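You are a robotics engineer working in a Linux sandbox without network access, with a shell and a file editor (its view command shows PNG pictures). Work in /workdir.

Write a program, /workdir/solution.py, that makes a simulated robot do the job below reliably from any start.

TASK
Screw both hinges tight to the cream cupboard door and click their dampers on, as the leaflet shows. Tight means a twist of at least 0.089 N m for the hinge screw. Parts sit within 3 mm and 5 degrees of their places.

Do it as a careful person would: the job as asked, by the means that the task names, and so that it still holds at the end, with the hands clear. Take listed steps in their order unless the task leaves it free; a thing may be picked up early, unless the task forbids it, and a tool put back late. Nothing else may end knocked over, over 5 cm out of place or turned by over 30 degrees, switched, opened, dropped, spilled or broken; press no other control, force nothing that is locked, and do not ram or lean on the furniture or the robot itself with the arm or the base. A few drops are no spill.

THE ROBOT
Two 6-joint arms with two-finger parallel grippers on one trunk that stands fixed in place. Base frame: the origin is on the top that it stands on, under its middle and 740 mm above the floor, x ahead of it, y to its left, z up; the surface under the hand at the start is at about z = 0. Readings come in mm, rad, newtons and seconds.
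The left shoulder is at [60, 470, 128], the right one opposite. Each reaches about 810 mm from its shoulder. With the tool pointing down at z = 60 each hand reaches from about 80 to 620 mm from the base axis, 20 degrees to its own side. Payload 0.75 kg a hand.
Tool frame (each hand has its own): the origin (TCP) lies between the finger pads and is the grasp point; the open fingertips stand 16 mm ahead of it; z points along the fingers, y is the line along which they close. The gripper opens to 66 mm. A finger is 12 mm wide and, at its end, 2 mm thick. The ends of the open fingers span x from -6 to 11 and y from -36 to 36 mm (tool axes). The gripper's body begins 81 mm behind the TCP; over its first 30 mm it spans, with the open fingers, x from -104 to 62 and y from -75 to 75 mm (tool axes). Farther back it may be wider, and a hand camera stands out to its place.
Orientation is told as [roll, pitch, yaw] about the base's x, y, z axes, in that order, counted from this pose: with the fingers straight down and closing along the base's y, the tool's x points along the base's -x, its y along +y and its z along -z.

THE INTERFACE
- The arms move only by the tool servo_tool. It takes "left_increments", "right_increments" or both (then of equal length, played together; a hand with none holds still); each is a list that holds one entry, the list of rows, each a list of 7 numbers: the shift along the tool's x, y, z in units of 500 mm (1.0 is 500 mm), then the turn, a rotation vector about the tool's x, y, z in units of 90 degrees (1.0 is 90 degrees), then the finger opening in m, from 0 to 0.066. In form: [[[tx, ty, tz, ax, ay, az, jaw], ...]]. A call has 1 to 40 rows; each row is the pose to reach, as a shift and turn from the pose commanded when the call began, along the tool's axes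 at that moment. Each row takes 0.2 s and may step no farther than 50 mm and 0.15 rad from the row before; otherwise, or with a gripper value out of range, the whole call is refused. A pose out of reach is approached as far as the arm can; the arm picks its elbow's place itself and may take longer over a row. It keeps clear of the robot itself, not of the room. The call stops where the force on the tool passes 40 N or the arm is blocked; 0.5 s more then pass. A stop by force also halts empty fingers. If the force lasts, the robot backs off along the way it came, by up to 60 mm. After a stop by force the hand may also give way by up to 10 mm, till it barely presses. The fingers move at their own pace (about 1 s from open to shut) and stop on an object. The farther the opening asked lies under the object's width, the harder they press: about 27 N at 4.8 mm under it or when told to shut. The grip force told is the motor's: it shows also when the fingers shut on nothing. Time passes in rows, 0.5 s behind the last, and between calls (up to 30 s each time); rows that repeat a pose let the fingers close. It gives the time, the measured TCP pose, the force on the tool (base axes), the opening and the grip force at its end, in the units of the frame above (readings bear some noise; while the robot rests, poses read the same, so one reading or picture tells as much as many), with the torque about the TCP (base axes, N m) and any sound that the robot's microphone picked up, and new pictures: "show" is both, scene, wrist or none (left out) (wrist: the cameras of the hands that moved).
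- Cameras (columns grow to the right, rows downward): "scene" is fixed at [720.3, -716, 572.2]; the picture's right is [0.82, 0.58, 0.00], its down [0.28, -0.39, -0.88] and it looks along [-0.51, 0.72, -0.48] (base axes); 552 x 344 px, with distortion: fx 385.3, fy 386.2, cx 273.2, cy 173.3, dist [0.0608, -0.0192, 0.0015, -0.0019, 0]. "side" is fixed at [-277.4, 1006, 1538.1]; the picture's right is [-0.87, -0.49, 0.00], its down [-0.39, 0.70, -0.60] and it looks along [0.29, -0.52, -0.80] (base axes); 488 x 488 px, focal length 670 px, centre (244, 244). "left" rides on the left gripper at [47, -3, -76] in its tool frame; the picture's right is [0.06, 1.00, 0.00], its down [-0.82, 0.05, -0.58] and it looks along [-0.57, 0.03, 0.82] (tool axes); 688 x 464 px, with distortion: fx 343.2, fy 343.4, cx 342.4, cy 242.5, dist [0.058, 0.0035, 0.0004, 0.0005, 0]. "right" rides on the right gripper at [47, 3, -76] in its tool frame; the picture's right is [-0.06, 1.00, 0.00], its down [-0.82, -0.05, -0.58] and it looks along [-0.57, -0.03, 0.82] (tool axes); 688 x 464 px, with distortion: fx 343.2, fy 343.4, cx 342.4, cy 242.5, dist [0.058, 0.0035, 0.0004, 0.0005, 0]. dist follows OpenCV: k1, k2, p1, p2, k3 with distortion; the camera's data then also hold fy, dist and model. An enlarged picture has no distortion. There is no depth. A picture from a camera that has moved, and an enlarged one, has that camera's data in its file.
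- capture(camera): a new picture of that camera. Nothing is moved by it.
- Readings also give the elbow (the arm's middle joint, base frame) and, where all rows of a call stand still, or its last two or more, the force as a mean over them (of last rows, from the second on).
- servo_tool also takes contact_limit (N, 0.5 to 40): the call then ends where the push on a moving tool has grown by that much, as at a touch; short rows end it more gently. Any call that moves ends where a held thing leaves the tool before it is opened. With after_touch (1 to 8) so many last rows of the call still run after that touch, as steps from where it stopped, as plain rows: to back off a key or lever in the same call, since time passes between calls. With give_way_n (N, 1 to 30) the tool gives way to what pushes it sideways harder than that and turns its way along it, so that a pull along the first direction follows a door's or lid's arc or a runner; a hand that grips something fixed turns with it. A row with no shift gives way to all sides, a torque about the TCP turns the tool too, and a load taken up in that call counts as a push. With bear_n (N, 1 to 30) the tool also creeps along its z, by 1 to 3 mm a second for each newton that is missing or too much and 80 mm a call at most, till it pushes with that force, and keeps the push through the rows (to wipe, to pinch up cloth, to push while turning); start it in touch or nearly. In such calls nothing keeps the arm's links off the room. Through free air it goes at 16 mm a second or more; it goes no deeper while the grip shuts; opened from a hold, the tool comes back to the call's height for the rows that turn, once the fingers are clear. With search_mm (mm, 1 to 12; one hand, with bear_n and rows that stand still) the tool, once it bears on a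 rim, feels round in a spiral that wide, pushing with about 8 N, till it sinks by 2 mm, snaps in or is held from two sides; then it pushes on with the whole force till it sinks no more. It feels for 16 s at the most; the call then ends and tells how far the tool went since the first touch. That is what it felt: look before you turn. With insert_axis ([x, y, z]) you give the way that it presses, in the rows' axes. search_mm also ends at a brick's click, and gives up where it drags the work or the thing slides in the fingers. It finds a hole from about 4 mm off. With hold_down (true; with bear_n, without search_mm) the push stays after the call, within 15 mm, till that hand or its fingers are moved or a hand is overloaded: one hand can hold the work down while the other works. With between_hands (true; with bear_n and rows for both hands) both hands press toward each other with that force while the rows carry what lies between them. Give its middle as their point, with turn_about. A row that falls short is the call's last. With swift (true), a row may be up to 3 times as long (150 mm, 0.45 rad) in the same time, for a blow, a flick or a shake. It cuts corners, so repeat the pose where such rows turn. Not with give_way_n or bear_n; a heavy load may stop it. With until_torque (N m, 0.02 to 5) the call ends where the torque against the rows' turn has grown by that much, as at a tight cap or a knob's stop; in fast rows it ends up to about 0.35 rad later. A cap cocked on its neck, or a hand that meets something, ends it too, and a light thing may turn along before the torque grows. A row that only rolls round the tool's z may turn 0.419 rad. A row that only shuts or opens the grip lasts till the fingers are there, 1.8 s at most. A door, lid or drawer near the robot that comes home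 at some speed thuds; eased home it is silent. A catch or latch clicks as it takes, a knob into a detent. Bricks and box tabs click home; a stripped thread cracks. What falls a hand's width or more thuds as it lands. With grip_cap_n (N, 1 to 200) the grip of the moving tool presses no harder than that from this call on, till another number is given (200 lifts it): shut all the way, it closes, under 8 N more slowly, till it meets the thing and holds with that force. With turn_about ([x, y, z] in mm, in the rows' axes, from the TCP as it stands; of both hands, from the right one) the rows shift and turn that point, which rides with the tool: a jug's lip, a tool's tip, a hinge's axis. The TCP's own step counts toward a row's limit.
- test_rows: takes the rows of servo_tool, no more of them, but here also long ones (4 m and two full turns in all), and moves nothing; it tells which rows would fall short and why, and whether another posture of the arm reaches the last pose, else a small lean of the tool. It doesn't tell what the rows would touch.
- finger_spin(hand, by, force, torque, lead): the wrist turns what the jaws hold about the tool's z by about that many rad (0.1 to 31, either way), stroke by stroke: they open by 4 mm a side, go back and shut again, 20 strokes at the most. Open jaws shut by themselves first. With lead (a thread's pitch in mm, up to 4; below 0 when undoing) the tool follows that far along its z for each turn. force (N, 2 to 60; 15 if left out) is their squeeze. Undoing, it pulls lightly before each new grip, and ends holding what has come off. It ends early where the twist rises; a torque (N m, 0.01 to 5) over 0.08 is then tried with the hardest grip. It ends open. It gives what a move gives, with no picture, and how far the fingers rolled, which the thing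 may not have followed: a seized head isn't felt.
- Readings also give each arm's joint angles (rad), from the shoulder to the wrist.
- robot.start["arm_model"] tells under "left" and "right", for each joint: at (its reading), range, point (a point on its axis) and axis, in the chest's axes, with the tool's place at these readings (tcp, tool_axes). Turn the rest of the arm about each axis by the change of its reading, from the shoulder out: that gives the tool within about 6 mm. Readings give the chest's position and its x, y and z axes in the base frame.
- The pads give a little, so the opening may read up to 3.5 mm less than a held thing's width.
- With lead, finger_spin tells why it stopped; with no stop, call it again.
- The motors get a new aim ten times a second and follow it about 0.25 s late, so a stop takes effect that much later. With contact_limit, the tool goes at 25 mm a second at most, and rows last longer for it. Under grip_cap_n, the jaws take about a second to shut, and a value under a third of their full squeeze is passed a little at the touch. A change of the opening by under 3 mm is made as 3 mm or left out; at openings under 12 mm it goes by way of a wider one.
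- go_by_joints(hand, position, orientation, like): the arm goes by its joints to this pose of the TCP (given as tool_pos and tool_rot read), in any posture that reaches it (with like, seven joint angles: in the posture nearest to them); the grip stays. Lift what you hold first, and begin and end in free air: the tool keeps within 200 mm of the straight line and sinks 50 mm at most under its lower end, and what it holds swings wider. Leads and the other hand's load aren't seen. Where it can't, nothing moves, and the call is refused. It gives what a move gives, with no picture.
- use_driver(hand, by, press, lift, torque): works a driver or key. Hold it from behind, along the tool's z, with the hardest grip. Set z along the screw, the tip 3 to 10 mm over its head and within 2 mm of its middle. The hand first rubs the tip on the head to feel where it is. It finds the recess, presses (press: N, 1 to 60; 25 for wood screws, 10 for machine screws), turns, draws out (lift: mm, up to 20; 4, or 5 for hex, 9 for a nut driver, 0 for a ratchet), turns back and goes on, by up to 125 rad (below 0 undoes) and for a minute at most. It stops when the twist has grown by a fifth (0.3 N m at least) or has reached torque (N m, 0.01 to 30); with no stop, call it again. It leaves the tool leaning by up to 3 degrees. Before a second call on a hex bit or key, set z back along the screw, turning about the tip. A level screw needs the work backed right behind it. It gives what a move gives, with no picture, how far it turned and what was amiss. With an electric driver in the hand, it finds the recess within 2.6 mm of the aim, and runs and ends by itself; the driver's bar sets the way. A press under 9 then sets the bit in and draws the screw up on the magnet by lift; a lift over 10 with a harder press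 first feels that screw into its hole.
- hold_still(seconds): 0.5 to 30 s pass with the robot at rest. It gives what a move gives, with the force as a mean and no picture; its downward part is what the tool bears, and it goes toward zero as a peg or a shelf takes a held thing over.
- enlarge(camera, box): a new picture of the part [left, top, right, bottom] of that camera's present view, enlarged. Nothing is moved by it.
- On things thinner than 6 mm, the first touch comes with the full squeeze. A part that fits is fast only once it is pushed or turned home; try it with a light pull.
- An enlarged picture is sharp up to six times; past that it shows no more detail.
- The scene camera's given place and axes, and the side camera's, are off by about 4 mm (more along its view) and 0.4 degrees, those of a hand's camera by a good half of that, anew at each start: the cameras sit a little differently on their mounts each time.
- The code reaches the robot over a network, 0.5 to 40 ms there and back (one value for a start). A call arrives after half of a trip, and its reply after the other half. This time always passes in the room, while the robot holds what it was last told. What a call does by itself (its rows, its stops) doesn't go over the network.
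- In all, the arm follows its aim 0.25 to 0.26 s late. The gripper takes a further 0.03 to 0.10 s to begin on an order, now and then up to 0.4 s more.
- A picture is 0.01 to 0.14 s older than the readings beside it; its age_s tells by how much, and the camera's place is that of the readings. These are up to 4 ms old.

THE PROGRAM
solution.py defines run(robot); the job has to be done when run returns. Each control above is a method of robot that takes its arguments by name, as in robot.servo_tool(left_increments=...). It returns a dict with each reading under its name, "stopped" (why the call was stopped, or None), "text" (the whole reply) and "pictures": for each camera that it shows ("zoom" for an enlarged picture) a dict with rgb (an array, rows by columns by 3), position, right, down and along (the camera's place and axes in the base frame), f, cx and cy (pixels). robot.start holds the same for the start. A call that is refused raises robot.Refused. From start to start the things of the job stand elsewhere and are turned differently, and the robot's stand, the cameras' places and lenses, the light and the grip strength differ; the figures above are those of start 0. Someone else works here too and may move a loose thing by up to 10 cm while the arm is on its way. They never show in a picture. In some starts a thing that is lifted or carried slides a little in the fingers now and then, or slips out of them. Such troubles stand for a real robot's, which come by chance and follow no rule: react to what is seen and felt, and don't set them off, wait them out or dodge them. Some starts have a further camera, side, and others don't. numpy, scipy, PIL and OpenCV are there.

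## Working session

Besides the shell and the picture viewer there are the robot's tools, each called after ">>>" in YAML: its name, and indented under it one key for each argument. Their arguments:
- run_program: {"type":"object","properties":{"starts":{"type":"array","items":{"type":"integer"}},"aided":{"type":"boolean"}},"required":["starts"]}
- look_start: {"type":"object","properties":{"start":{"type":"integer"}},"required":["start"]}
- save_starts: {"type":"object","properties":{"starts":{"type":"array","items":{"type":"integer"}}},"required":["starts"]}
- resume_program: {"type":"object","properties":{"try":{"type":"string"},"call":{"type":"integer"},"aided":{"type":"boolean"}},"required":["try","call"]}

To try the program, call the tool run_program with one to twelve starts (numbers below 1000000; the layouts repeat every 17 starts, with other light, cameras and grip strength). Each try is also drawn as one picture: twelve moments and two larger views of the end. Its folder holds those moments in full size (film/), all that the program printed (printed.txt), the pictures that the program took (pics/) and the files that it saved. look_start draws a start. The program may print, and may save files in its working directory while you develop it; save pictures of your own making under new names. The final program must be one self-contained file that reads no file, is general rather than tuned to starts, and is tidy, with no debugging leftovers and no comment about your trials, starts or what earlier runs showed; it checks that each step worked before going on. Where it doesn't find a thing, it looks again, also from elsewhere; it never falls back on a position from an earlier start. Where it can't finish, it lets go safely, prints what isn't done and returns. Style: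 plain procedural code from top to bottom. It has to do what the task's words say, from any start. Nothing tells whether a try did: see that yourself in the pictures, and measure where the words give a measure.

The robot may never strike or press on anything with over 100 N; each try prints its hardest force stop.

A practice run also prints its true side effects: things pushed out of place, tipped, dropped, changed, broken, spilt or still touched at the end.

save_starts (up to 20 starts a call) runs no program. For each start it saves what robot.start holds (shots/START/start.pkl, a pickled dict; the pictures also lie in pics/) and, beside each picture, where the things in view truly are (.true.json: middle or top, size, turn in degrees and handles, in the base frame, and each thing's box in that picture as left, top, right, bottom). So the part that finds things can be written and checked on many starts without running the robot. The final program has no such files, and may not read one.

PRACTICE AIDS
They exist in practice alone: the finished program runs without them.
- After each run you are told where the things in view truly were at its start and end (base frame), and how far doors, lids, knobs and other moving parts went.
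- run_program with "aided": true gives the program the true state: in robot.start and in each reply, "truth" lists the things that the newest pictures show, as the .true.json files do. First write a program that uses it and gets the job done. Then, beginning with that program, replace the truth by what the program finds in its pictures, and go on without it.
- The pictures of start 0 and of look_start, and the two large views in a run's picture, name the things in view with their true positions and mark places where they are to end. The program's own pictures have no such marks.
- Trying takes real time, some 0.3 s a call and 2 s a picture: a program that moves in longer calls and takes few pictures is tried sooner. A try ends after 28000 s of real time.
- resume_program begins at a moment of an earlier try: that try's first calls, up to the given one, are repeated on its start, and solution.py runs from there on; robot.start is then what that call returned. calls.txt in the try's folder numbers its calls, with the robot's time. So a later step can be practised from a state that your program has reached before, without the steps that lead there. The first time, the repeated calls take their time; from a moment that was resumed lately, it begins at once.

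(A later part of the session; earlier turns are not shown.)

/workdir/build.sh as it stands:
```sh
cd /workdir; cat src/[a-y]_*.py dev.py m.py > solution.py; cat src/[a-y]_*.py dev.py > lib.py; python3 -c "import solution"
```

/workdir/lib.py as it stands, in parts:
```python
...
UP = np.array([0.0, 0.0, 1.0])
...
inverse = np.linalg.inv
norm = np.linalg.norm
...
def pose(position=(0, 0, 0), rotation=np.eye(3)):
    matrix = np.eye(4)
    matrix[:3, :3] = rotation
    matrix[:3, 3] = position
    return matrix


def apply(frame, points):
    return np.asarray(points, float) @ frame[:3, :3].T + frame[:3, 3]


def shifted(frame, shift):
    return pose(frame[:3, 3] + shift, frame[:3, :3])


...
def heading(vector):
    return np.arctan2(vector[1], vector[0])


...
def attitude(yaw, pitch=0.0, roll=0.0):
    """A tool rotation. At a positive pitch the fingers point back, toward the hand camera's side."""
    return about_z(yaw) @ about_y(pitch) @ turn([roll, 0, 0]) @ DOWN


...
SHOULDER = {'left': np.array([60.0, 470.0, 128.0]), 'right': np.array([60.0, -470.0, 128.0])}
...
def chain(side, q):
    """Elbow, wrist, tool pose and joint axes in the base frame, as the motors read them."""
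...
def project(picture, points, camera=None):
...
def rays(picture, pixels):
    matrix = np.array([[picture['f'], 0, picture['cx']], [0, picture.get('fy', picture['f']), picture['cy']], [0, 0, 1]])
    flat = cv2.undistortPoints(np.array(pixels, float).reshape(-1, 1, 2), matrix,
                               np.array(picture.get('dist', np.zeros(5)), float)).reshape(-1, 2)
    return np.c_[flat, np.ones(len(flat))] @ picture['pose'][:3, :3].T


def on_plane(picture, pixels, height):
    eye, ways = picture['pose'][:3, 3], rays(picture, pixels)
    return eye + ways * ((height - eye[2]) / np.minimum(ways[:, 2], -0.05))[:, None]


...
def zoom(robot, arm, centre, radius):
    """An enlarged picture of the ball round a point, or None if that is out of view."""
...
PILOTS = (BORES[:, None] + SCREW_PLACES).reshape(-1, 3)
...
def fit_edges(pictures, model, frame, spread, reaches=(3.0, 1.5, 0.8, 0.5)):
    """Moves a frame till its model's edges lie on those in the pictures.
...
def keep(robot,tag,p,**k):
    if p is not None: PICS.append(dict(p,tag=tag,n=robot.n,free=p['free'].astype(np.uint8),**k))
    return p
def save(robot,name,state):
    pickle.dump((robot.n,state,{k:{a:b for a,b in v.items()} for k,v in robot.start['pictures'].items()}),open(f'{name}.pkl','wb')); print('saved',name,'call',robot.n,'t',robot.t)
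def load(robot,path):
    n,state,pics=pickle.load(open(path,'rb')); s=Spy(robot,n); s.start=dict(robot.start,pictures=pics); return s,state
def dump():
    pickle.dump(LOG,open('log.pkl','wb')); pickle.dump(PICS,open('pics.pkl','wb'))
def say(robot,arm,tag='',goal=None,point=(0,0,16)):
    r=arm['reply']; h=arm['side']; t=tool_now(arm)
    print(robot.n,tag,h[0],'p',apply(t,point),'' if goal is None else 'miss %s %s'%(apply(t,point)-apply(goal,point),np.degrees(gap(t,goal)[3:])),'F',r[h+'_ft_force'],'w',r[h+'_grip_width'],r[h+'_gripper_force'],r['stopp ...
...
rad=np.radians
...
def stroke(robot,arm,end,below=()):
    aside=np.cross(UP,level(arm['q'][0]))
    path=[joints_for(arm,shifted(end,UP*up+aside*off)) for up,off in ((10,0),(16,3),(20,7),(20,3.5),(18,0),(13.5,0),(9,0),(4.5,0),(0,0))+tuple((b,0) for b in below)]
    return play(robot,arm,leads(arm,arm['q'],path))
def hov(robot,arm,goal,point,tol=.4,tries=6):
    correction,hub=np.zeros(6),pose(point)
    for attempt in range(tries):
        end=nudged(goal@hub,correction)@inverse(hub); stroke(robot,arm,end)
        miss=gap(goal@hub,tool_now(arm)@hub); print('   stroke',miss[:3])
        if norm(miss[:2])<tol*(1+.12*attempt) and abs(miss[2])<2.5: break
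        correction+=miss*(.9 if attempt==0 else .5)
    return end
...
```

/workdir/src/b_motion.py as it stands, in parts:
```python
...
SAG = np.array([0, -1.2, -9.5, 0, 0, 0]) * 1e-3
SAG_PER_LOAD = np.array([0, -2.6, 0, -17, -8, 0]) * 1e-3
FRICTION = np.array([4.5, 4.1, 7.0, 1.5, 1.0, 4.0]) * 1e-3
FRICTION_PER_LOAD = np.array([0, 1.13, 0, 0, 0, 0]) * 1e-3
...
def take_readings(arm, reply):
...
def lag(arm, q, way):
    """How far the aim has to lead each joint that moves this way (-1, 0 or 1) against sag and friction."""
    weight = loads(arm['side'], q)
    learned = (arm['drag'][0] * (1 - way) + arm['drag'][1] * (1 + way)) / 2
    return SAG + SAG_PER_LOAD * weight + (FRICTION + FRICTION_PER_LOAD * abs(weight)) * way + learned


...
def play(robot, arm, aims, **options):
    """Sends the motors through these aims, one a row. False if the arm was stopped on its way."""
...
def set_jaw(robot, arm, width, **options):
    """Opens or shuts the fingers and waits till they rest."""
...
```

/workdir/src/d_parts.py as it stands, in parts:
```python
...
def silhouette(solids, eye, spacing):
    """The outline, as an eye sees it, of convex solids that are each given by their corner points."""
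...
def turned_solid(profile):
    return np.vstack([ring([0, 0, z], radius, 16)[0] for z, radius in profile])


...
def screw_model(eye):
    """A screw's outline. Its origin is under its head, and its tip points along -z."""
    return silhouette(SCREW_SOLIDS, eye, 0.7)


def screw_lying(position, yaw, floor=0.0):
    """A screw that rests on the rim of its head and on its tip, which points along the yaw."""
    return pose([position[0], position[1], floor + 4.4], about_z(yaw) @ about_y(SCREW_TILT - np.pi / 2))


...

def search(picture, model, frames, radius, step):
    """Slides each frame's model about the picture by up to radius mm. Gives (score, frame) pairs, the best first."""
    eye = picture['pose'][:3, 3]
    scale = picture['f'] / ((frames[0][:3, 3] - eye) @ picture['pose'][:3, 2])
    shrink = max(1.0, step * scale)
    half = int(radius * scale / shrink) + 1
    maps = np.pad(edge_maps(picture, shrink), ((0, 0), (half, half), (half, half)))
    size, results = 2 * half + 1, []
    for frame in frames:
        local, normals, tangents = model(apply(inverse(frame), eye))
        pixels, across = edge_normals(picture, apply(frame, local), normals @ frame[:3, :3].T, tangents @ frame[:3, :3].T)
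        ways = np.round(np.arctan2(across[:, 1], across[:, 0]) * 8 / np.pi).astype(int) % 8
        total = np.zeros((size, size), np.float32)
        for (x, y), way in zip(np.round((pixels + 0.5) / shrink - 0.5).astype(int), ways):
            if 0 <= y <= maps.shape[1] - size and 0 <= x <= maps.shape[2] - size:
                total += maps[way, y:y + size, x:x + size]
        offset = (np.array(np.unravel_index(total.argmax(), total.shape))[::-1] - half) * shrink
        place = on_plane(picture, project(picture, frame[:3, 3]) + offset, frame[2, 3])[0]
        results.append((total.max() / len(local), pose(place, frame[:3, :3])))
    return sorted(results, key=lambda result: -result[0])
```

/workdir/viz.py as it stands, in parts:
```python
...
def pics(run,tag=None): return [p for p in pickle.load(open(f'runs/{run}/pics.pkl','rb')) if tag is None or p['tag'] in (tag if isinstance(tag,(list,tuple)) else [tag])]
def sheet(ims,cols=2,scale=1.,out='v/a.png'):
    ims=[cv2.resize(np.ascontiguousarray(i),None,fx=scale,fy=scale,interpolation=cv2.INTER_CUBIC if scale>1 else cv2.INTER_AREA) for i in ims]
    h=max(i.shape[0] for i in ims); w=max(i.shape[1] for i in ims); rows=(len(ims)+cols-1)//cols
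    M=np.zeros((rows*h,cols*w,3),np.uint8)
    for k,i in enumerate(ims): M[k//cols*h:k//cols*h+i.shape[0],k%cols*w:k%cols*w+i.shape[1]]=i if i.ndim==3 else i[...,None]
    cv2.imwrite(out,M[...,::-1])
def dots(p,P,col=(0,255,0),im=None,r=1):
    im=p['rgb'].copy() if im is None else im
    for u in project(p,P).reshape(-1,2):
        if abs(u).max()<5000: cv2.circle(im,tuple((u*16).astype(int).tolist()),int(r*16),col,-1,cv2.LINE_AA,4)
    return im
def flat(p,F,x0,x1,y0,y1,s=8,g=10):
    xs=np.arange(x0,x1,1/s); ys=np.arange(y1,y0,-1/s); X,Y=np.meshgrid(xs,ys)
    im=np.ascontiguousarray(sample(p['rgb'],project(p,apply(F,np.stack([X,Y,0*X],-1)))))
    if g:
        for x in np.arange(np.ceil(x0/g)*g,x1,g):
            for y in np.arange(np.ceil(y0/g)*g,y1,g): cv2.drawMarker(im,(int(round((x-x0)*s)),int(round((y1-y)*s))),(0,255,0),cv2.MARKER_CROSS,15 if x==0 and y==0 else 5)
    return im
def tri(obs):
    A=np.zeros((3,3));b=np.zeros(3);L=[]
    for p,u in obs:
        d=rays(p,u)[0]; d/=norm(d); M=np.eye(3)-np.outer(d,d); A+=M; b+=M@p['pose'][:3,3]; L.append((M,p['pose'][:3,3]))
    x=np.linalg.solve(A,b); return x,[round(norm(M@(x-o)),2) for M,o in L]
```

View /workdir/v/a.png

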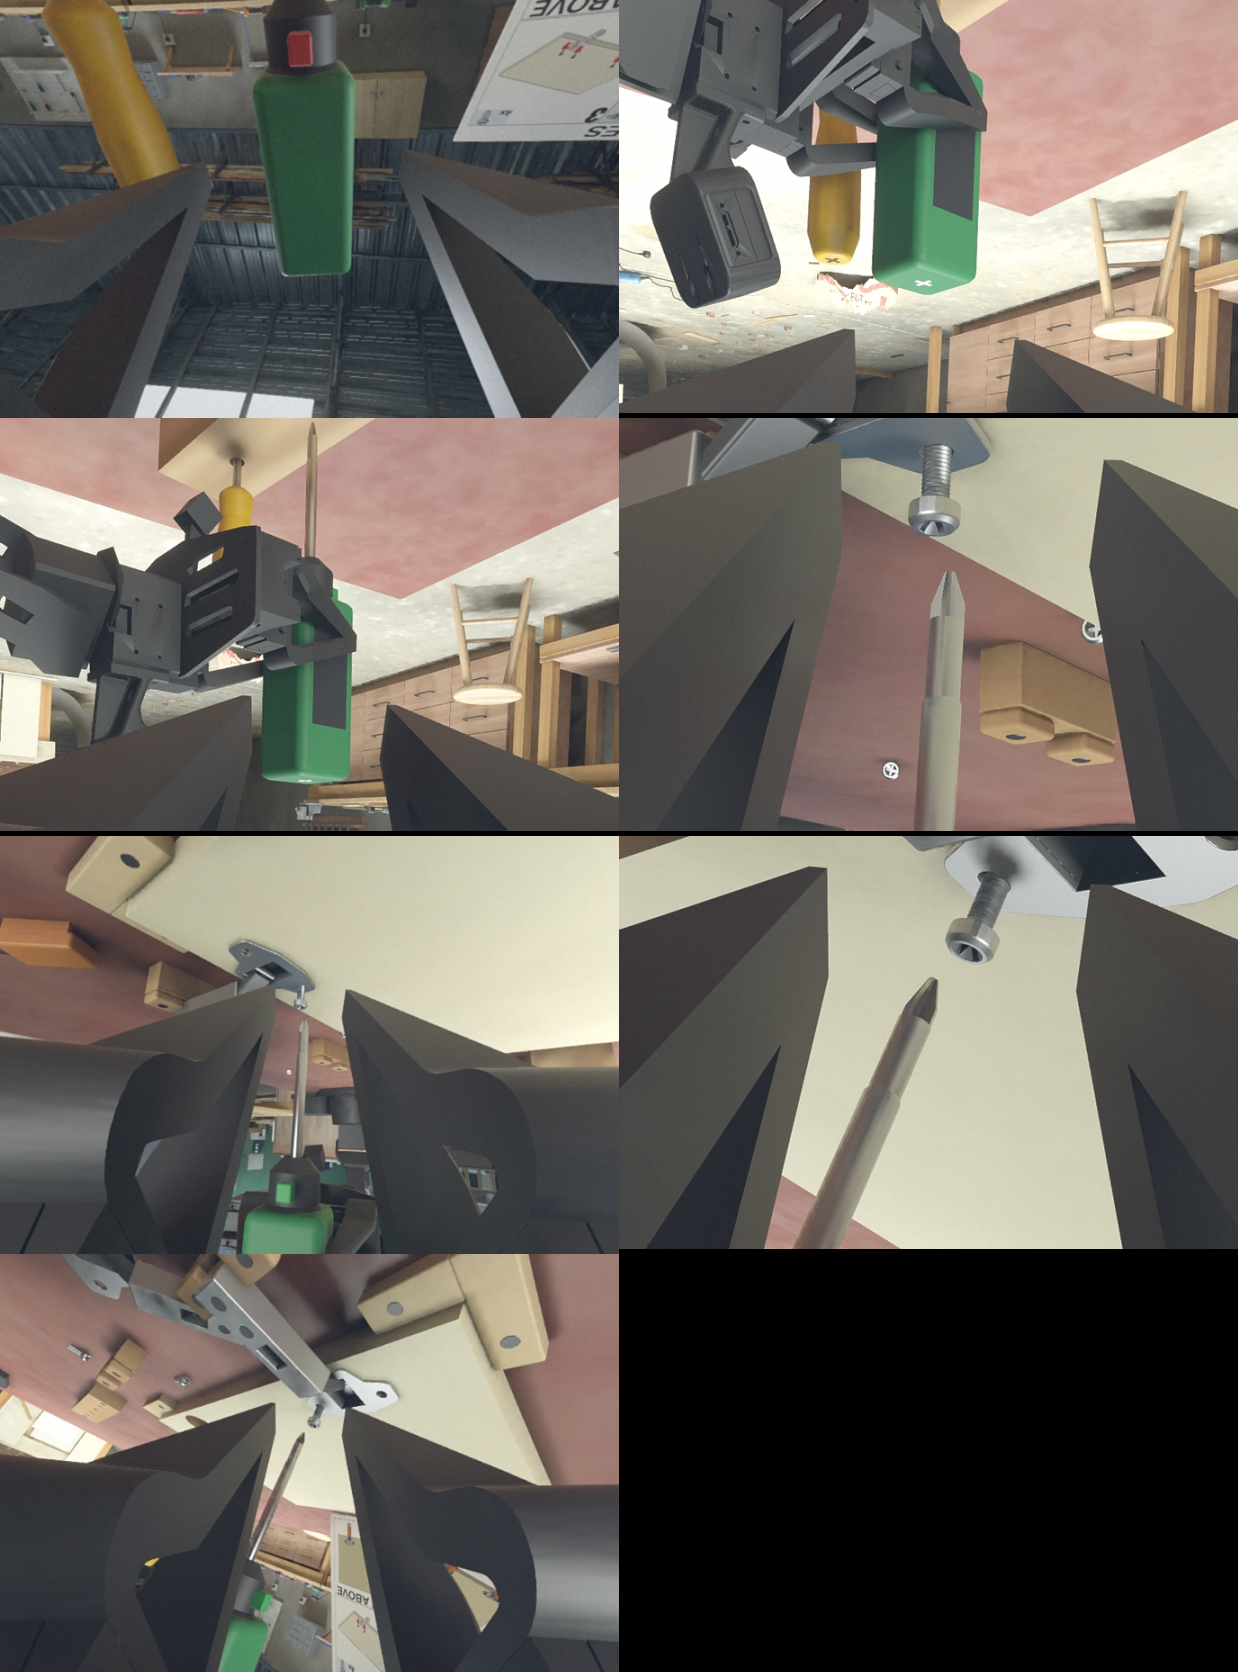

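```bash
cd /workdir; cat > t.py <<'EOF'
from viz import *
P=pics('031_start6','tip'); a,b=P[0],P[2]
s=1/.9
tip,e=tri([(a,[(950-619)*s,(573-418)*s]),(b,[(933-619)*s,(980-836)*s])]); print(tip,e)
sh,e=tri([(a,[(939-619)*s,(702-418)*s]),(b,[(881-619)*s,(1092-836)*s])]); print(sh,e)
T=inverse(a['tool']); print('tip in tool',apply(T,tip),apply(T,sh))
S,share=fit_edges([a,b],screw_model,pose(PILOTS[1]+[0,0,12.7]),np.array([1,1,1,.02,.02,.001]),(1.5,.8,.5,.3)); print(S[:3,3],S[:3,2],share)
ims=[]
for p in (a,b):
    F=pose(tip); v=p['pose'][:3,3]-tip; x=np.cross(UP,v); x/=norm(x)
    ims.append(flat(p,pose(tip,np.array([x,UP,np.cross(x,UP)]).T),-15,15,-25,50,s=10,g=5))
sheet(ims)
EOF
python3 t.py
```

```text
[-94.99  70.44  41.11] [np.float64(0.82), np.float64(0.82)]
[-95.95  70.77  64.37] [np.float64(1.01), np.float64(1.01)]
tip in tool [143.49  -1.75  -1.32] [120.24  -0.77  -1.95]
[-94.41  75.91  30.61] [ 0.01 -0.02  1.  ] 0.7678571428571429
```

View /workdir/v/a.png

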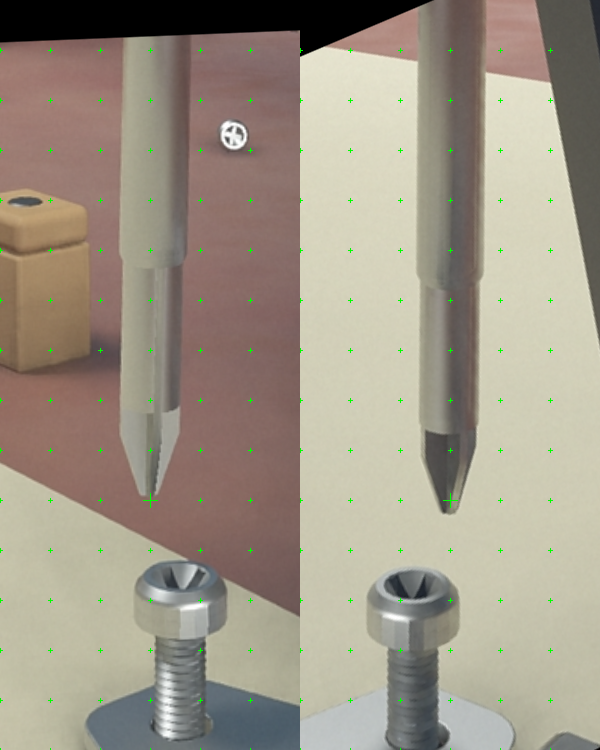

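```bash
cd /workdir; python3 - <<'EOF'
s=open('src/b_motion.py').read()
s=s.replace("STEP = ","COMPLIANCE = np.array([13.2, 3.0, 4.0, 13.6, 6.5, 80.0]) * 1e-3      # rad for each N m\nSTEP = ")
s=s.replace('''    return SAG + SAG_PER_LOAD * weight + (FRICTION + FRICTION_PER_LOAD * abs(weight)) * way + learned
''','''    return (SAG + SAG_PER_LOAD * weight + (FRICTION + FRICTION_PER_LOAD * abs(weight)) * way + learned
            + strain(arm, q, UP * arm.get('weight', 0)))


def strain(arm, q, force, point=(0, 0, 0)):
    """How far the aim has to lead the joints for a point of the tool to push with this force."""
    elbow, wrist, tool, axes = chain(arm['side'], q)
    levers = apply(tool, point) - np.array([SHOULDER[arm['side']]] * 2 + [elbow] + [wrist] * 3)
    return COMPLIANCE * (axes * np.cross(levers / 1000, force)).sum(1)
''')
open('src/b_motion.py','w').write(s)
EOF
cat > m.py <<'EOF'
def run(robot):
    robot,arms=load(robot,'/workdir/runs/031_start6/st.pkl')
    try: main(robot,arms)
    finally: dump()
def main(robot,arms):
    L,R=arms['left'],arms['right']; R['weight']=3.3
    D=np.array([430,30,0.]); P=np.array([-94.41,75.91,34.6]); b=heading(P+D-SHOULDER['right'])
    tip=np.array([143.49,-1.75,-1.32]); Rg=attitude(b,rad(-90)); G=pose(P-Rg@tip,Rg)
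    L['jaw']=66; set_jaw(robot,L,66)
    end=hov(robot,R,shifted(G,UP*4),tip,.5); say(robot,R,'hover',G,tip)
    keep(robot,'h',zoom(robot,L,P,20))
    save(robot,'hov',(arms,end,G,tip))
    stroke(robot,R,end,(-3,-6,-8)); say(robot,R,'plunge',G,tip); keep(robot,'h',zoom(robot,L,P,20))
    a0=R['aim']
    for F in(3,6,9,12,15):
        play(robot,R,[a0+strain(R,R['q'],-UP*f,tip) for f in(F-2,F-1,F,F,F,F)]); say(robot,R,'F%d'%F,G,tip); print('    ',(R['aim']-R['q'])*1000,R['reply']['right_moment'],R['reply']['text'].split('chest axes')[1].split('\n',1)[1:])
        keep(robot,'h',zoom(robot,L,P,20))
    r=robot.hold_still(seconds=3); take_readings(R,r); say(robot,R,'wait',G,tip); print(R['reply']['text'].split('chest axes')[1].split('\n',1)[1:])
    keep(robot,'h',zoom(robot,L,P,20))
    save(robot,'st',(arms,end,G,tip))
EOF
sh build.sh
```

```text
(no output)
```

>>> resume_program:
  try: "031_start6"
  call: 326

```text
start 6: the program ran to its end; ended at 461 s after 20 calls; force stops 0; side effects: hinge tools power is still touched; picture: runs/032_start6/film.png
truly, at the start (base frame, mm): cup hinge middle [524.0, 346.0, 11.0], turned -81.0 degrees; cup hinge middle [234.0, 77.0, 11.0], turned 119.0 degrees; hinge damper middle [221.0, 215.0, 9.0], turned 54.0 degrees; hinge screw middle [215.0, -134.0, 3.0], turned -92.0 degrees; hinge screw middle [284.0, -38.0, 4.0], turned -102.0 degrees; hinge damper middle [490.0, 447.0, 9.0], turned 102.0 degrees; hinge screw middle [177.0, -38.0, 4.0], turned -159.0 degrees; hinge screw middle [89.0, -168.0, 3.0], turned 180.0 degrees; cupboard door middle [430.0, 30.0, 9.0], turned -90.0 degrees; electric cross screwdriver middle [466.0, -263.0, 159.0], turned -100.0 degrees; way bar (green end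 pushed in: it drives in; red: o middle [462.0, -262.0, 108.0], slid to 5.0 (shut -5.0, open 5.0); cross screwdriver middle [452.0, -346.0, 101.0], turned -100.0 degrees; tool block middle [460.0, -306.0, 35.0], turned -100.0 degrees; leaflet middle [707.0, 92.0, 133.0], turned -90.0 degrees
truly, at the end (base frame, mm): cup hinge middle [294.0, 130.0, 22.0], turned -90.0 degrees; cup hinge middle [234.0, 77.0, 11.0], turned 119.0 degrees; hinge damper middle [221.0, 215.0, 9.0], turned 54.0 degrees; hinge screw middle [215.0, -134.0, 3.0], turned -92.0 degrees; hinge screw middle [284.0, -38.0, 4.0], turned -102.0 degrees; hinge damper middle [490.0, 447.0, 9.0], turned 102.0 degrees; hinge screw middle [335.0, 106.0, 14.0], turned 169.0 degrees; hinge screw middle [89.0, -168.0, 3.0], turned 180.0 degrees; electric cross screwdriver middle [334.0, 101.0, 176.0], turned -25.0 degrees; way bar (green end pushed in: it drives in; red: o middle [332.0, 99.0, 126.0], slid to 5.0 (shut -5.0, open 5.0); electric cross screwdriver shaft middle [335.0, 107.0, 73.0], turned to -2640.4 degrees (shut 0.0, open 360.0); cupboard door middle [430.0, 30.0, 9.0], turned -90.0 degrees; leaflet middle [707.0, 92.0, 133.0], turned -90.0 degrees; tool block middle [458.0, -307.0, 35.0], turned -100.0 degrees
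truly, parts that move: way bar (green end pushed in: it drives in; red: o slides from -5 (shut) to 5 (open) mm: 5 at the start, 5 to 5 on the way, 5 at the end; electric cross screwdriver shaft turns from 0 (shut) to 360 (open) degrees: 0 at the start, -2640.4 to 0 on the way, -2640.4 at the end
   stroke [ 0.88 -1.46 -3.  ]
   stroke [-0.17 -0.86 -0.24]
   stroke [-0.87 -0.48  0.27]
   stroke [-0.05 -0.04 -0.13]
331 hover r p [-94.36  75.95  38.73] miss [0.05 0.04 4.13] [ 0.13 -0.14  0.11] F [1.3, 2.7, 1.3] w 41.6 32.6 
saved hov call 332 t 445.8
333 plunge r p [-93.95  75.48  31.41] miss [ 0.46 -0.43 -3.19] [ 0.22  0.23 -0.09] F [0.1, 0.4, 3.2] w 41.6 32.3 
335 F3 r p [-93.63  75.95  31.32] miss [ 0.78  0.04 -3.28] [ 0.45 -0.07 -0.03] F [-1.4, -1.5, 3.7] w 41.6 32.7 
     [-4.7  -8.94 -5.35  0.13  0.4   1.43] [-0.02, 0.11, -0.05] []
337 F6 r p [-91.56  74.93  30.44] miss [ 2.85 -0.98 -4.16] [ 0.33 -0.3  -0.04] F [-2.1, -2.2, 6.4] w 41.8 33.1 
     [-1.   -4.84 -0.58  5.87  6.34  3.34] [-0.22, -0.11, -0.02] []
339 F9 r p [-97.29  77.24  29.52] miss [-2.88  1.33 -5.08] [0.51 0.32 0.31] F [1.1, 3.1, 6.0] w 41.8 33.1 
     [-8.64  0.11  4.02  3.51  9.77 -3.69] [0.31, -0.01, 0.03] []
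341 F12 r p [-95.16  75.12  27.42] miss [-0.75 -0.79 -7.18] [0.33 0.5  0.01] F [1.3, 0.8, 7.9] w 41.8 32.9 
     [-4.14  4.36  6.65  2.27 13.62 -3.79] [0.33, -0.21, 0.07] []
343 F15 r p [-97.37  74.62  23.43] miss [ -2.96  -1.29 -11.17] [-0.11  0.7   0.17] F [0.7, 4.2, 7.8] w 41.8 33.2 
     [-6.92  5.79 10.01  2.58 15.15 -2.65] [0.54, -0.12, 0.01] []
345 wait r p [-95.58  71.27  19.76] miss [ -1.17  -4.64 -14.84] [-0.58  0.95 -0.12] F [0.8, 1.7, 7.2] w 41.6 32.5 
[]
saved st call 346 t 460.9
```

```bash
cd /workdir; python3 -c "
from viz import *
P=pics('032_start6'); sheet([p['rgb'] for p in P],3,.66)"
```

```text
(no output)
```

View /workdir/v/a.png

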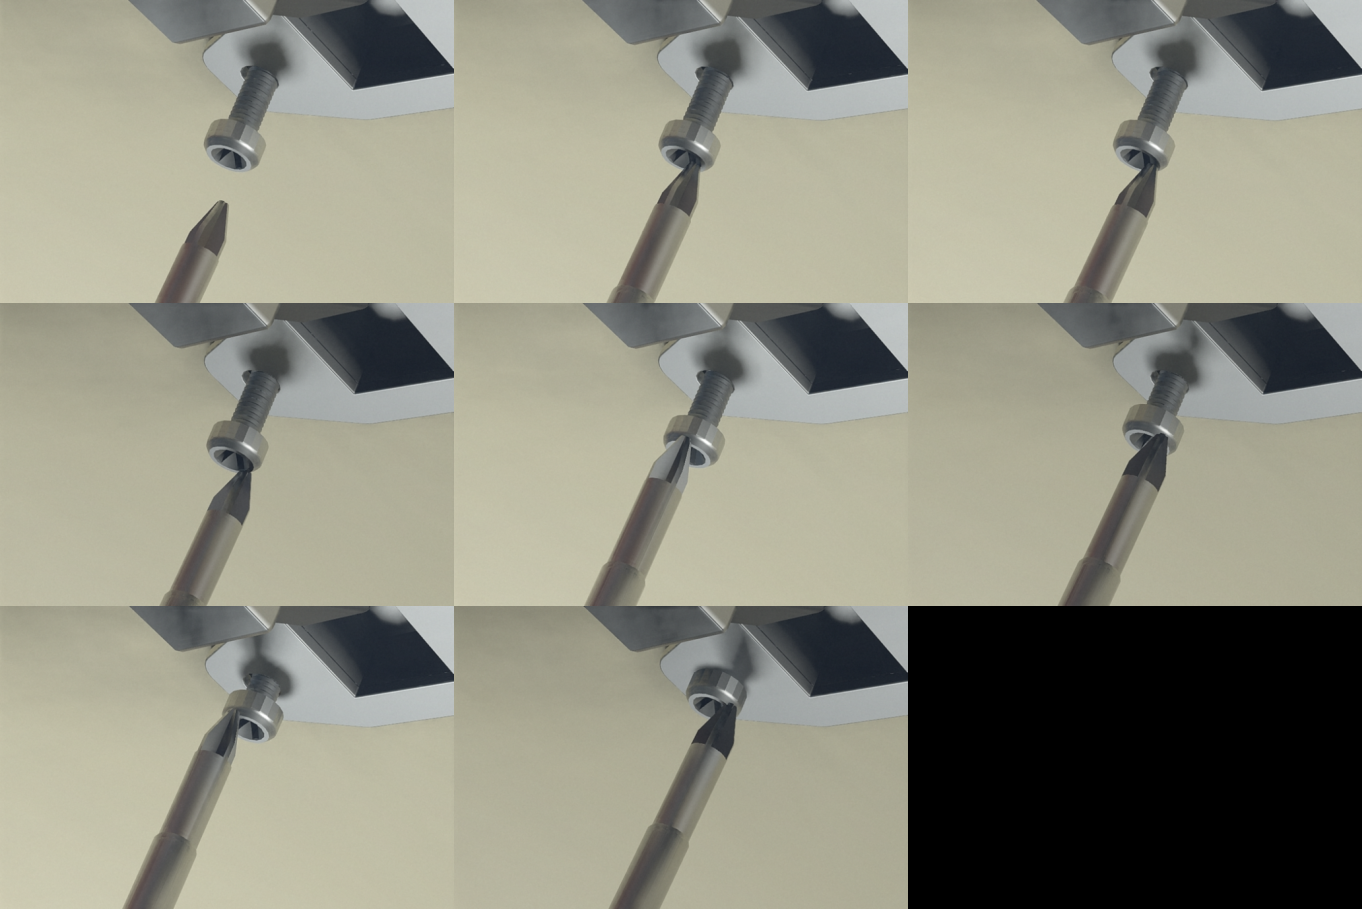

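```bash
cd /workdir; python3 - <<'EOF'
s=open('src/d_parts.py').read()
s=s.replace('''def screw_lying(''','''BIT_SOLIDS = [turned_solid([(0, 0.9), (6.5, 2.9), (23.5, 2.9)]), turned_solid([(23.5, 3.4), (60, 3.4)])]


def bit_model(eye):
    """The outline of the driver's bit, from its tip upward."""
    edges = silhouette(BIT_SOLIDS, eye, 0.7)
    return [column[edges[0][:, 2] < 26] for column in edges]


def screw_lying(''')
s=s.replace('''def search(picture, model, frames, radius, step):''','''def search(picture, model, frames, radius, step, lying=True):''')
s=s.replace('''        place = on_plane(picture, project(picture, frame[:3, 3]) + offset, frame[2, 3])[0]
''','''        pixel = project(picture, frame[:3, 3]) + offset
        depth = (frame[:3, 3] - eye) @ picture['pose'][:3, 2]
        place = on_plane(picture, pixel, frame[2, 3])[0] if lying else eye + rays(picture, pixel)[0] * depth
''')
s+='''def crossing(sights):
    """The point nearest to several lines of sight, each given by its eye and a point on it."""
    ways = [(point - eye) / norm(point - eye) for eye, point in sights]
    across = [np.eye(3) - np.outer(way, way) for way in ways]
    return np.linalg.solve(sum(across), sum(matrix @ eye for matrix, (eye, _) in zip(across, sights)))


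'''
open('src/d_parts.py','w').write(s)
EOF
cat >> dev.py <<'EOF'
def sight(p,model,F,radius):
    sc,F=search(p,model,[F],radius,.3,False)[0]
    F,sh=fit_edges([p],model,F,np.array([1,1,1,.03,.03,.001]),(1.,.6,.4))
    return F,sc,sh
EOF
sh build.sh; cat > t.py <<'EOF'
from viz import *
P=pics('031_start6','tip'); V=[P[0],P[2]]+pics('032_start6')[:2]; ims=[]; A=[];B=[]
for p in V:
    F,sc,sh=sight(p,bit_model,pose([-94.5,74,38]),12); S,sc2,sh2=sight(p,screw_model,pose([-94.5,76,30.6]),4)
    print(F[:3,3],F[:3,2],sc,sh,'|',S[:3,3],sc2,sh2); e=p['pose'][:3,3]; A.append((e,F[:3,3])); B.append((e,apply(S,[0,0,4])))
    ims.append(dots(p,apply(F,bit_model(apply(inverse(F),e))[0]),im=dots(p,apply(S,screw_model(apply(inverse(S),e))[0]),(255,0,0))))
print(crossing(A[:2]),crossing(B[:2]))
sheet(ims)
for n,name,k,r in pickle.load(open('runs/032_start6/log.pkl','rb')): print(n,name,[a for a in r if not a.startswith(('left_','right_','chest'))])
EOF
python3 t.py
```

```text
[-92.2   73.53  43.26] [-0.01  0.01  1.  ] 0.8032542 1.0 | [-93.96  76.37  31.91] 0.5261539 0.8181818181818182
[-95.1   70.94  40.59] [ 0.   -0.01  1.  ] 0.81271845 1.0 | [-95.27  77.07  31.28] 0.6524482 0.9540229885057471
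[-91.44  75.96  42.11] [-0.02 -0.02  1.  ] 0.5674173 1.0 | [-95.45  78.28  32.47] 0.6394267 0.9318181818181818
[-92.49  77.74  36.22] [-0.04  0.    1.  ] 0.70365536 1.0 | [-94.84  77.71  32.14] 0.57923895 0.8390804597701149
[-94.94  70.46  41.03] [-94.51  75.85  35.09]
327 servo_tool ['stopped', 'text', 'time', "left joints allow a turn about the tool's z of"]
328 servo_tool ['stopped', 'text', 'time', "right joints allow a turn about the tool's z of"]
329 servo_tool ['stopped', 'text', 'time', "right joints allow a turn about the tool's z of"]
330 servo_tool ['stopped', 'text', 'time', "right joints allow a turn about the tool's z of"]
331 servo_tool ['stopped', 'text', 'time', "right joints allow a turn about the tool's z of"]
332 enlarge ['stopped', 'text', '5.91 times; it has an f, cx and cy of its own']
333 servo_tool ['stopped', 'text', 'time', "right joints allow a turn about the tool's z of"]
334 enlarge ['stopped', 'text', '5.91 times; it has an f, cx and cy of its own']
335 servo_tool ['stopped', 'text', 'time', "right joints allow a turn about the tool's z of"]
336 enlarge ['stopped', 'text', '5.91 times; it has an f, cx and cy of its own']
337 servo_tool ['stopped', 'text', 'time', "right joints allow a turn about the tool's z of"]
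338 enlarge ['stopped', 'text', '5.91 times; it has an f, cx and cy of its own']
339 servo_tool ['stopped', 'text', 'time', "right joints allow a turn about the tool's z of"]
340 enlarge ['stopped', 'text', '5.91 times; it has an f, cx and cy of its own']
341 servo_tool ['stopped', 'text', 'time', "right joints allow a turn about the tool's z of"]
342 enlarge ['stopped', 'text', '5.91 times; it has an f, cx and cy of its own']
343 servo_tool ['stopped', 'text', 'time', "right joints allow a turn about the tool's z of"]
344 enlarge ['stopped', 'text', '5.91 times; it has an f, cx and cy of its own']
345 hold_still ['stopped', 'text', 'time']
346 enlarge ['stopped', 'text', '5.91 times; it has an f, cx and cy of its own']
```

View /workdir/v/a.png

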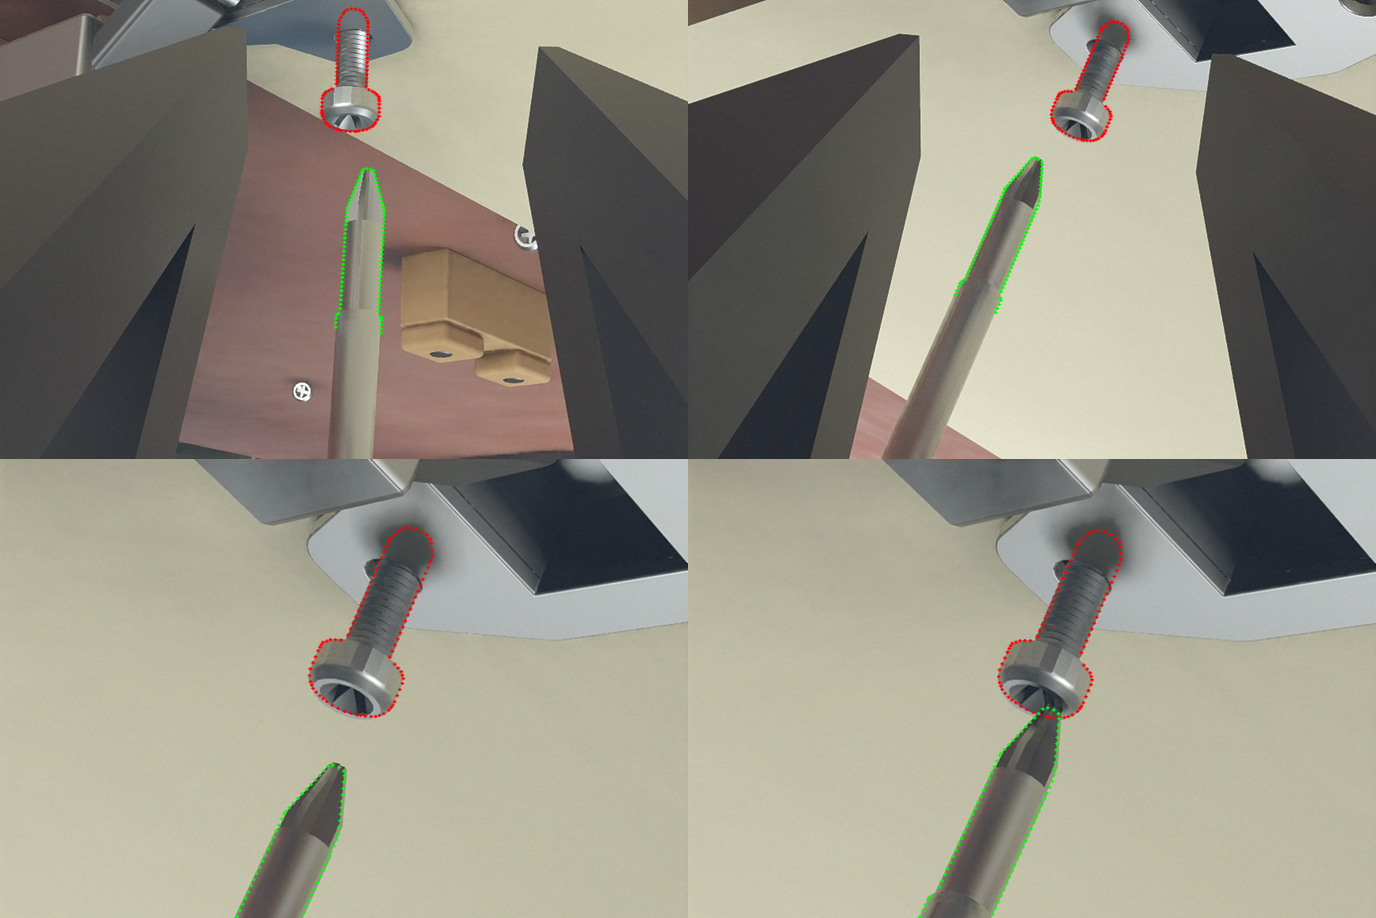

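```bash
cd /workdir && ls && wc -l src/*.py dev.py m.py && cat src/a_geometry.py
```

```text
H.pkl
H2.pkl
an.py
an2.py
an3.py
build.sh
dev.py
fits.pkl
lib.py
lib0.py
lib1.py
lst.py
m.py
mont.py
pics
plot.py
runs
shots
show.py
solution.py
src
start0
t.py
t2.py
v
vis1.py
viz.py
  161 src/a_geometry.py
  165 src/b_motion.py
  248 src/c_door.py
  196 src/d_parts.py
   65 dev.py
   20 m.py
  855 total
"""Fits two cup hinges to the cupboard door, screws them tight and clicks their dampers on.

Lengths are in mm and angles in rad. Poses are 4 x 4 matrices in the work frame: its origin
lies on the table under the middle of the door, x points away from the robot and z up.
"""
import cv2
import numpy as np
from scipy import ndimage
from scipy.optimize import least_squares
from scipy.spatial.transform import Rotation

# ---------------------------------------------------------------- geometry

UP = np.array([0.0, 0.0, 1.0])
DOWN = np.diag([-1.0, 1.0, -1.0])
inverse = np.linalg.inv
norm = np.linalg.norm


def turn(vector):
    return cv2.Rodrigues(np.array(vector, float))[0]


def turn_vector(rotation):
    return Rotation.from_matrix(rotation).as_rotvec()


def about_y(angle):
    c, s = np.cos(angle), np.sin(angle)
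    return np.array([[c, 0, s], [0, 1, 0], [-s, 0, c]])


def about_z(angle):
    c, s = np.cos(angle), np.sin(angle)
    return np.array([[c, -s, 0], [s, c, 0], [0, 0, 1]])


def pose(position=(0, 0, 0), rotation=np.eye(3)):
    matrix = np.eye(4)
    matrix[:3, :3] = rotation
    matrix[:3, 3] = position
    return matrix


def apply(frame, points):
    return np.asarray(points, float) @ frame[:3, :3].T + frame[:3, 3]


def shifted(frame, shift):
    return pose(frame[:3, 3] + shift, frame[:3, :3])


def nudged(frame, change):
    """The frame moved by a shift and turned by a rotation vector about its own origin."""
    return pose(frame[:3, 3] + change[:3], turn(change[3:]) @ frame[:3, :3])


def gap(goal, frame):
    """The change that nudges the frame onto the goal."""
    return np.r_[goal[:3, 3] - frame[:3, 3], turn_vector(goal[:3, :3] @ frame[:3, :3].T)]


def wrap(angle):
    return (angle + np.pi) % (2 * np.pi) - np.pi


def heading(vector):
    return np.arctan2(vector[1], vector[0])


def level(angle):
    return np.array([np.cos(angle), np.sin(angle), 0.0])


def attitude(yaw, pitch=0.0, roll=0.0):
    """A tool rotation. At a positive pitch the fingers point back, toward the hand camera's side."""
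    return about_z(yaw) @ about_y(pitch) @ turn([roll, 0, 0]) @ DOWN


def grid(xs, ys, zs):
    return np.stack(np.meshgrid(xs, ys, zs, indexing='ij'), -1).reshape(-1, 3).astype(float)


# ---------------------------------------------------------------- the arms' kinematics

SHOULDER = {'left': np.array([60.0, 470.0, 128.0]), 'right': np.array([60.0, -470.0, 128.0])}
UPPER_ARM = np.array([59.5, 0.0, 300.0])
FOREARM = 300.0
HAND = 199.8
LOWEST = np.array([-3.05, -1.81, 0.42, -3.05, -1.83, -3.05])
HIGHEST = np.array([3.05, 1.22, 3.1, 3.05, 2.19, 3.05])
MOUNT = {'left': pose([47, -2.8, -75.7], turn([-0.48984, -0.4622, 1.4595])),
         'right': pose([47, 2.8, -75.7], turn([-0.46875, -0.4986, 1.5743]))}


def chain(side, q):
    """Elbow, wrist, tool pose and joint axes in the base frame, as the motors read them."""
    waist = about_z(q[0])
    forearm = waist @ about_y(q[1] + q[2])
    rolled = forearm @ about_z(q[3])
    hand = rolled @ about_y(q[4]) @ about_z(q[5])
    elbow = SHOULDER[side] + waist @ about_y(q[1]) @ UPPER_ARM
    wrist = elbow + FOREARM * forearm[:, 2]
    axes = np.array([UP, waist[:, 1], waist[:, 1], forearm[:, 2], rolled[:, 1], hand[:, 2]])
    return elbow, wrist, pose(wrist + HAND * hand[:, 2], hand), axes


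def forward(side, q):
    return chain(side, q)[2]


def backward(side, tool, bent=1):
    """The elbow-up joint angles for a tool pose, with the wrist bent down (1) or up (-1).

    Beyond reach the arm comes out straight.
    """
    reach = tool[:3, 3] - HAND * tool[:3, 2] - SHOULDER[side]
    upper, span = norm(UPPER_ARM), norm(reach)
    kink = np.arctan2(UPPER_ARM[0], UPPER_ARM[2])
    bend = np.arccos(np.clip((span ** 2 - upper ** 2 - FOREARM ** 2) / (2 * upper * FOREARM), -1, 1))
    lift = np.arctan2(norm(reach[:2]), reach[2]) - np.arctan2(FOREARM * np.sin(bend), upper + FOREARM * np.cos(bend))
    rest = (about_z(heading(reach)) @ about_y(lift + bend)).T @ tool[:3, :3]
    return np.array([heading(reach), lift - kink, bend + kink, heading(bent * rest[:, 2]),
                     bent * np.arccos(np.clip(rest[2, 2], -1, 1)), np.arctan2(bent * rest[2, 1], -bent * rest[2, 0])])


def loads(side, q):
    """The torque of the arm's own weight on each joint, roughly, in N m."""
    elbow, wrist, tool, axes = chain(side, q)
    masses = np.array([1.0, 0.9, 0.8])
    centres = np.array([(SHOULDER[side] + elbow) / 2, (elbow + wrist) / 2, apply(tool, [-10, 0, 80 - HAND])])
    pivots = np.array([SHOULDER[side], SHOULDER[side], elbow, wrist, wrist, wrist])
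    carried = np.array([[1, 1, 1], [1, 1, 1], [0, 1, 1], [0, 0, 1], [0, 0, 1], [0, 0, 1]]) * masses
    levers = carried @ centres - carried.sum(1)[:, None] * pivots
    return 9.81e-3 * (axes[:, 1] * levers[:, 0] - axes[:, 0] * levers[:, 1])


def tool_at(arm, q):
    """Where the tool truly is when the motors read q."""
    true = q + arm['offset'] + arm['flex'] * loads(arm['side'], q)
    return arm['base'] @ forward(arm['side'], true)


def joints_for(arm, tool):
    """What the motors read when the tool truly is at this pose."""
    q = backward(arm['side'], inverse(arm['base']) @ tool, arm.get('bent', 1)) - arm['offset']
    return q - arm['flex'] * loads(arm['side'], q)


def within_range(q, margin=0.05):
    return bool(np.all(q > LOWEST + margin) and np.all(q < HIGHEST - margin) and abs(q[4]) > 0.2 + margin)


def tool_now(arm):
    return tool_at(arm, arm['q'])


def camera_now(arm):
    return tool_now(arm) @ arm['mount']
```

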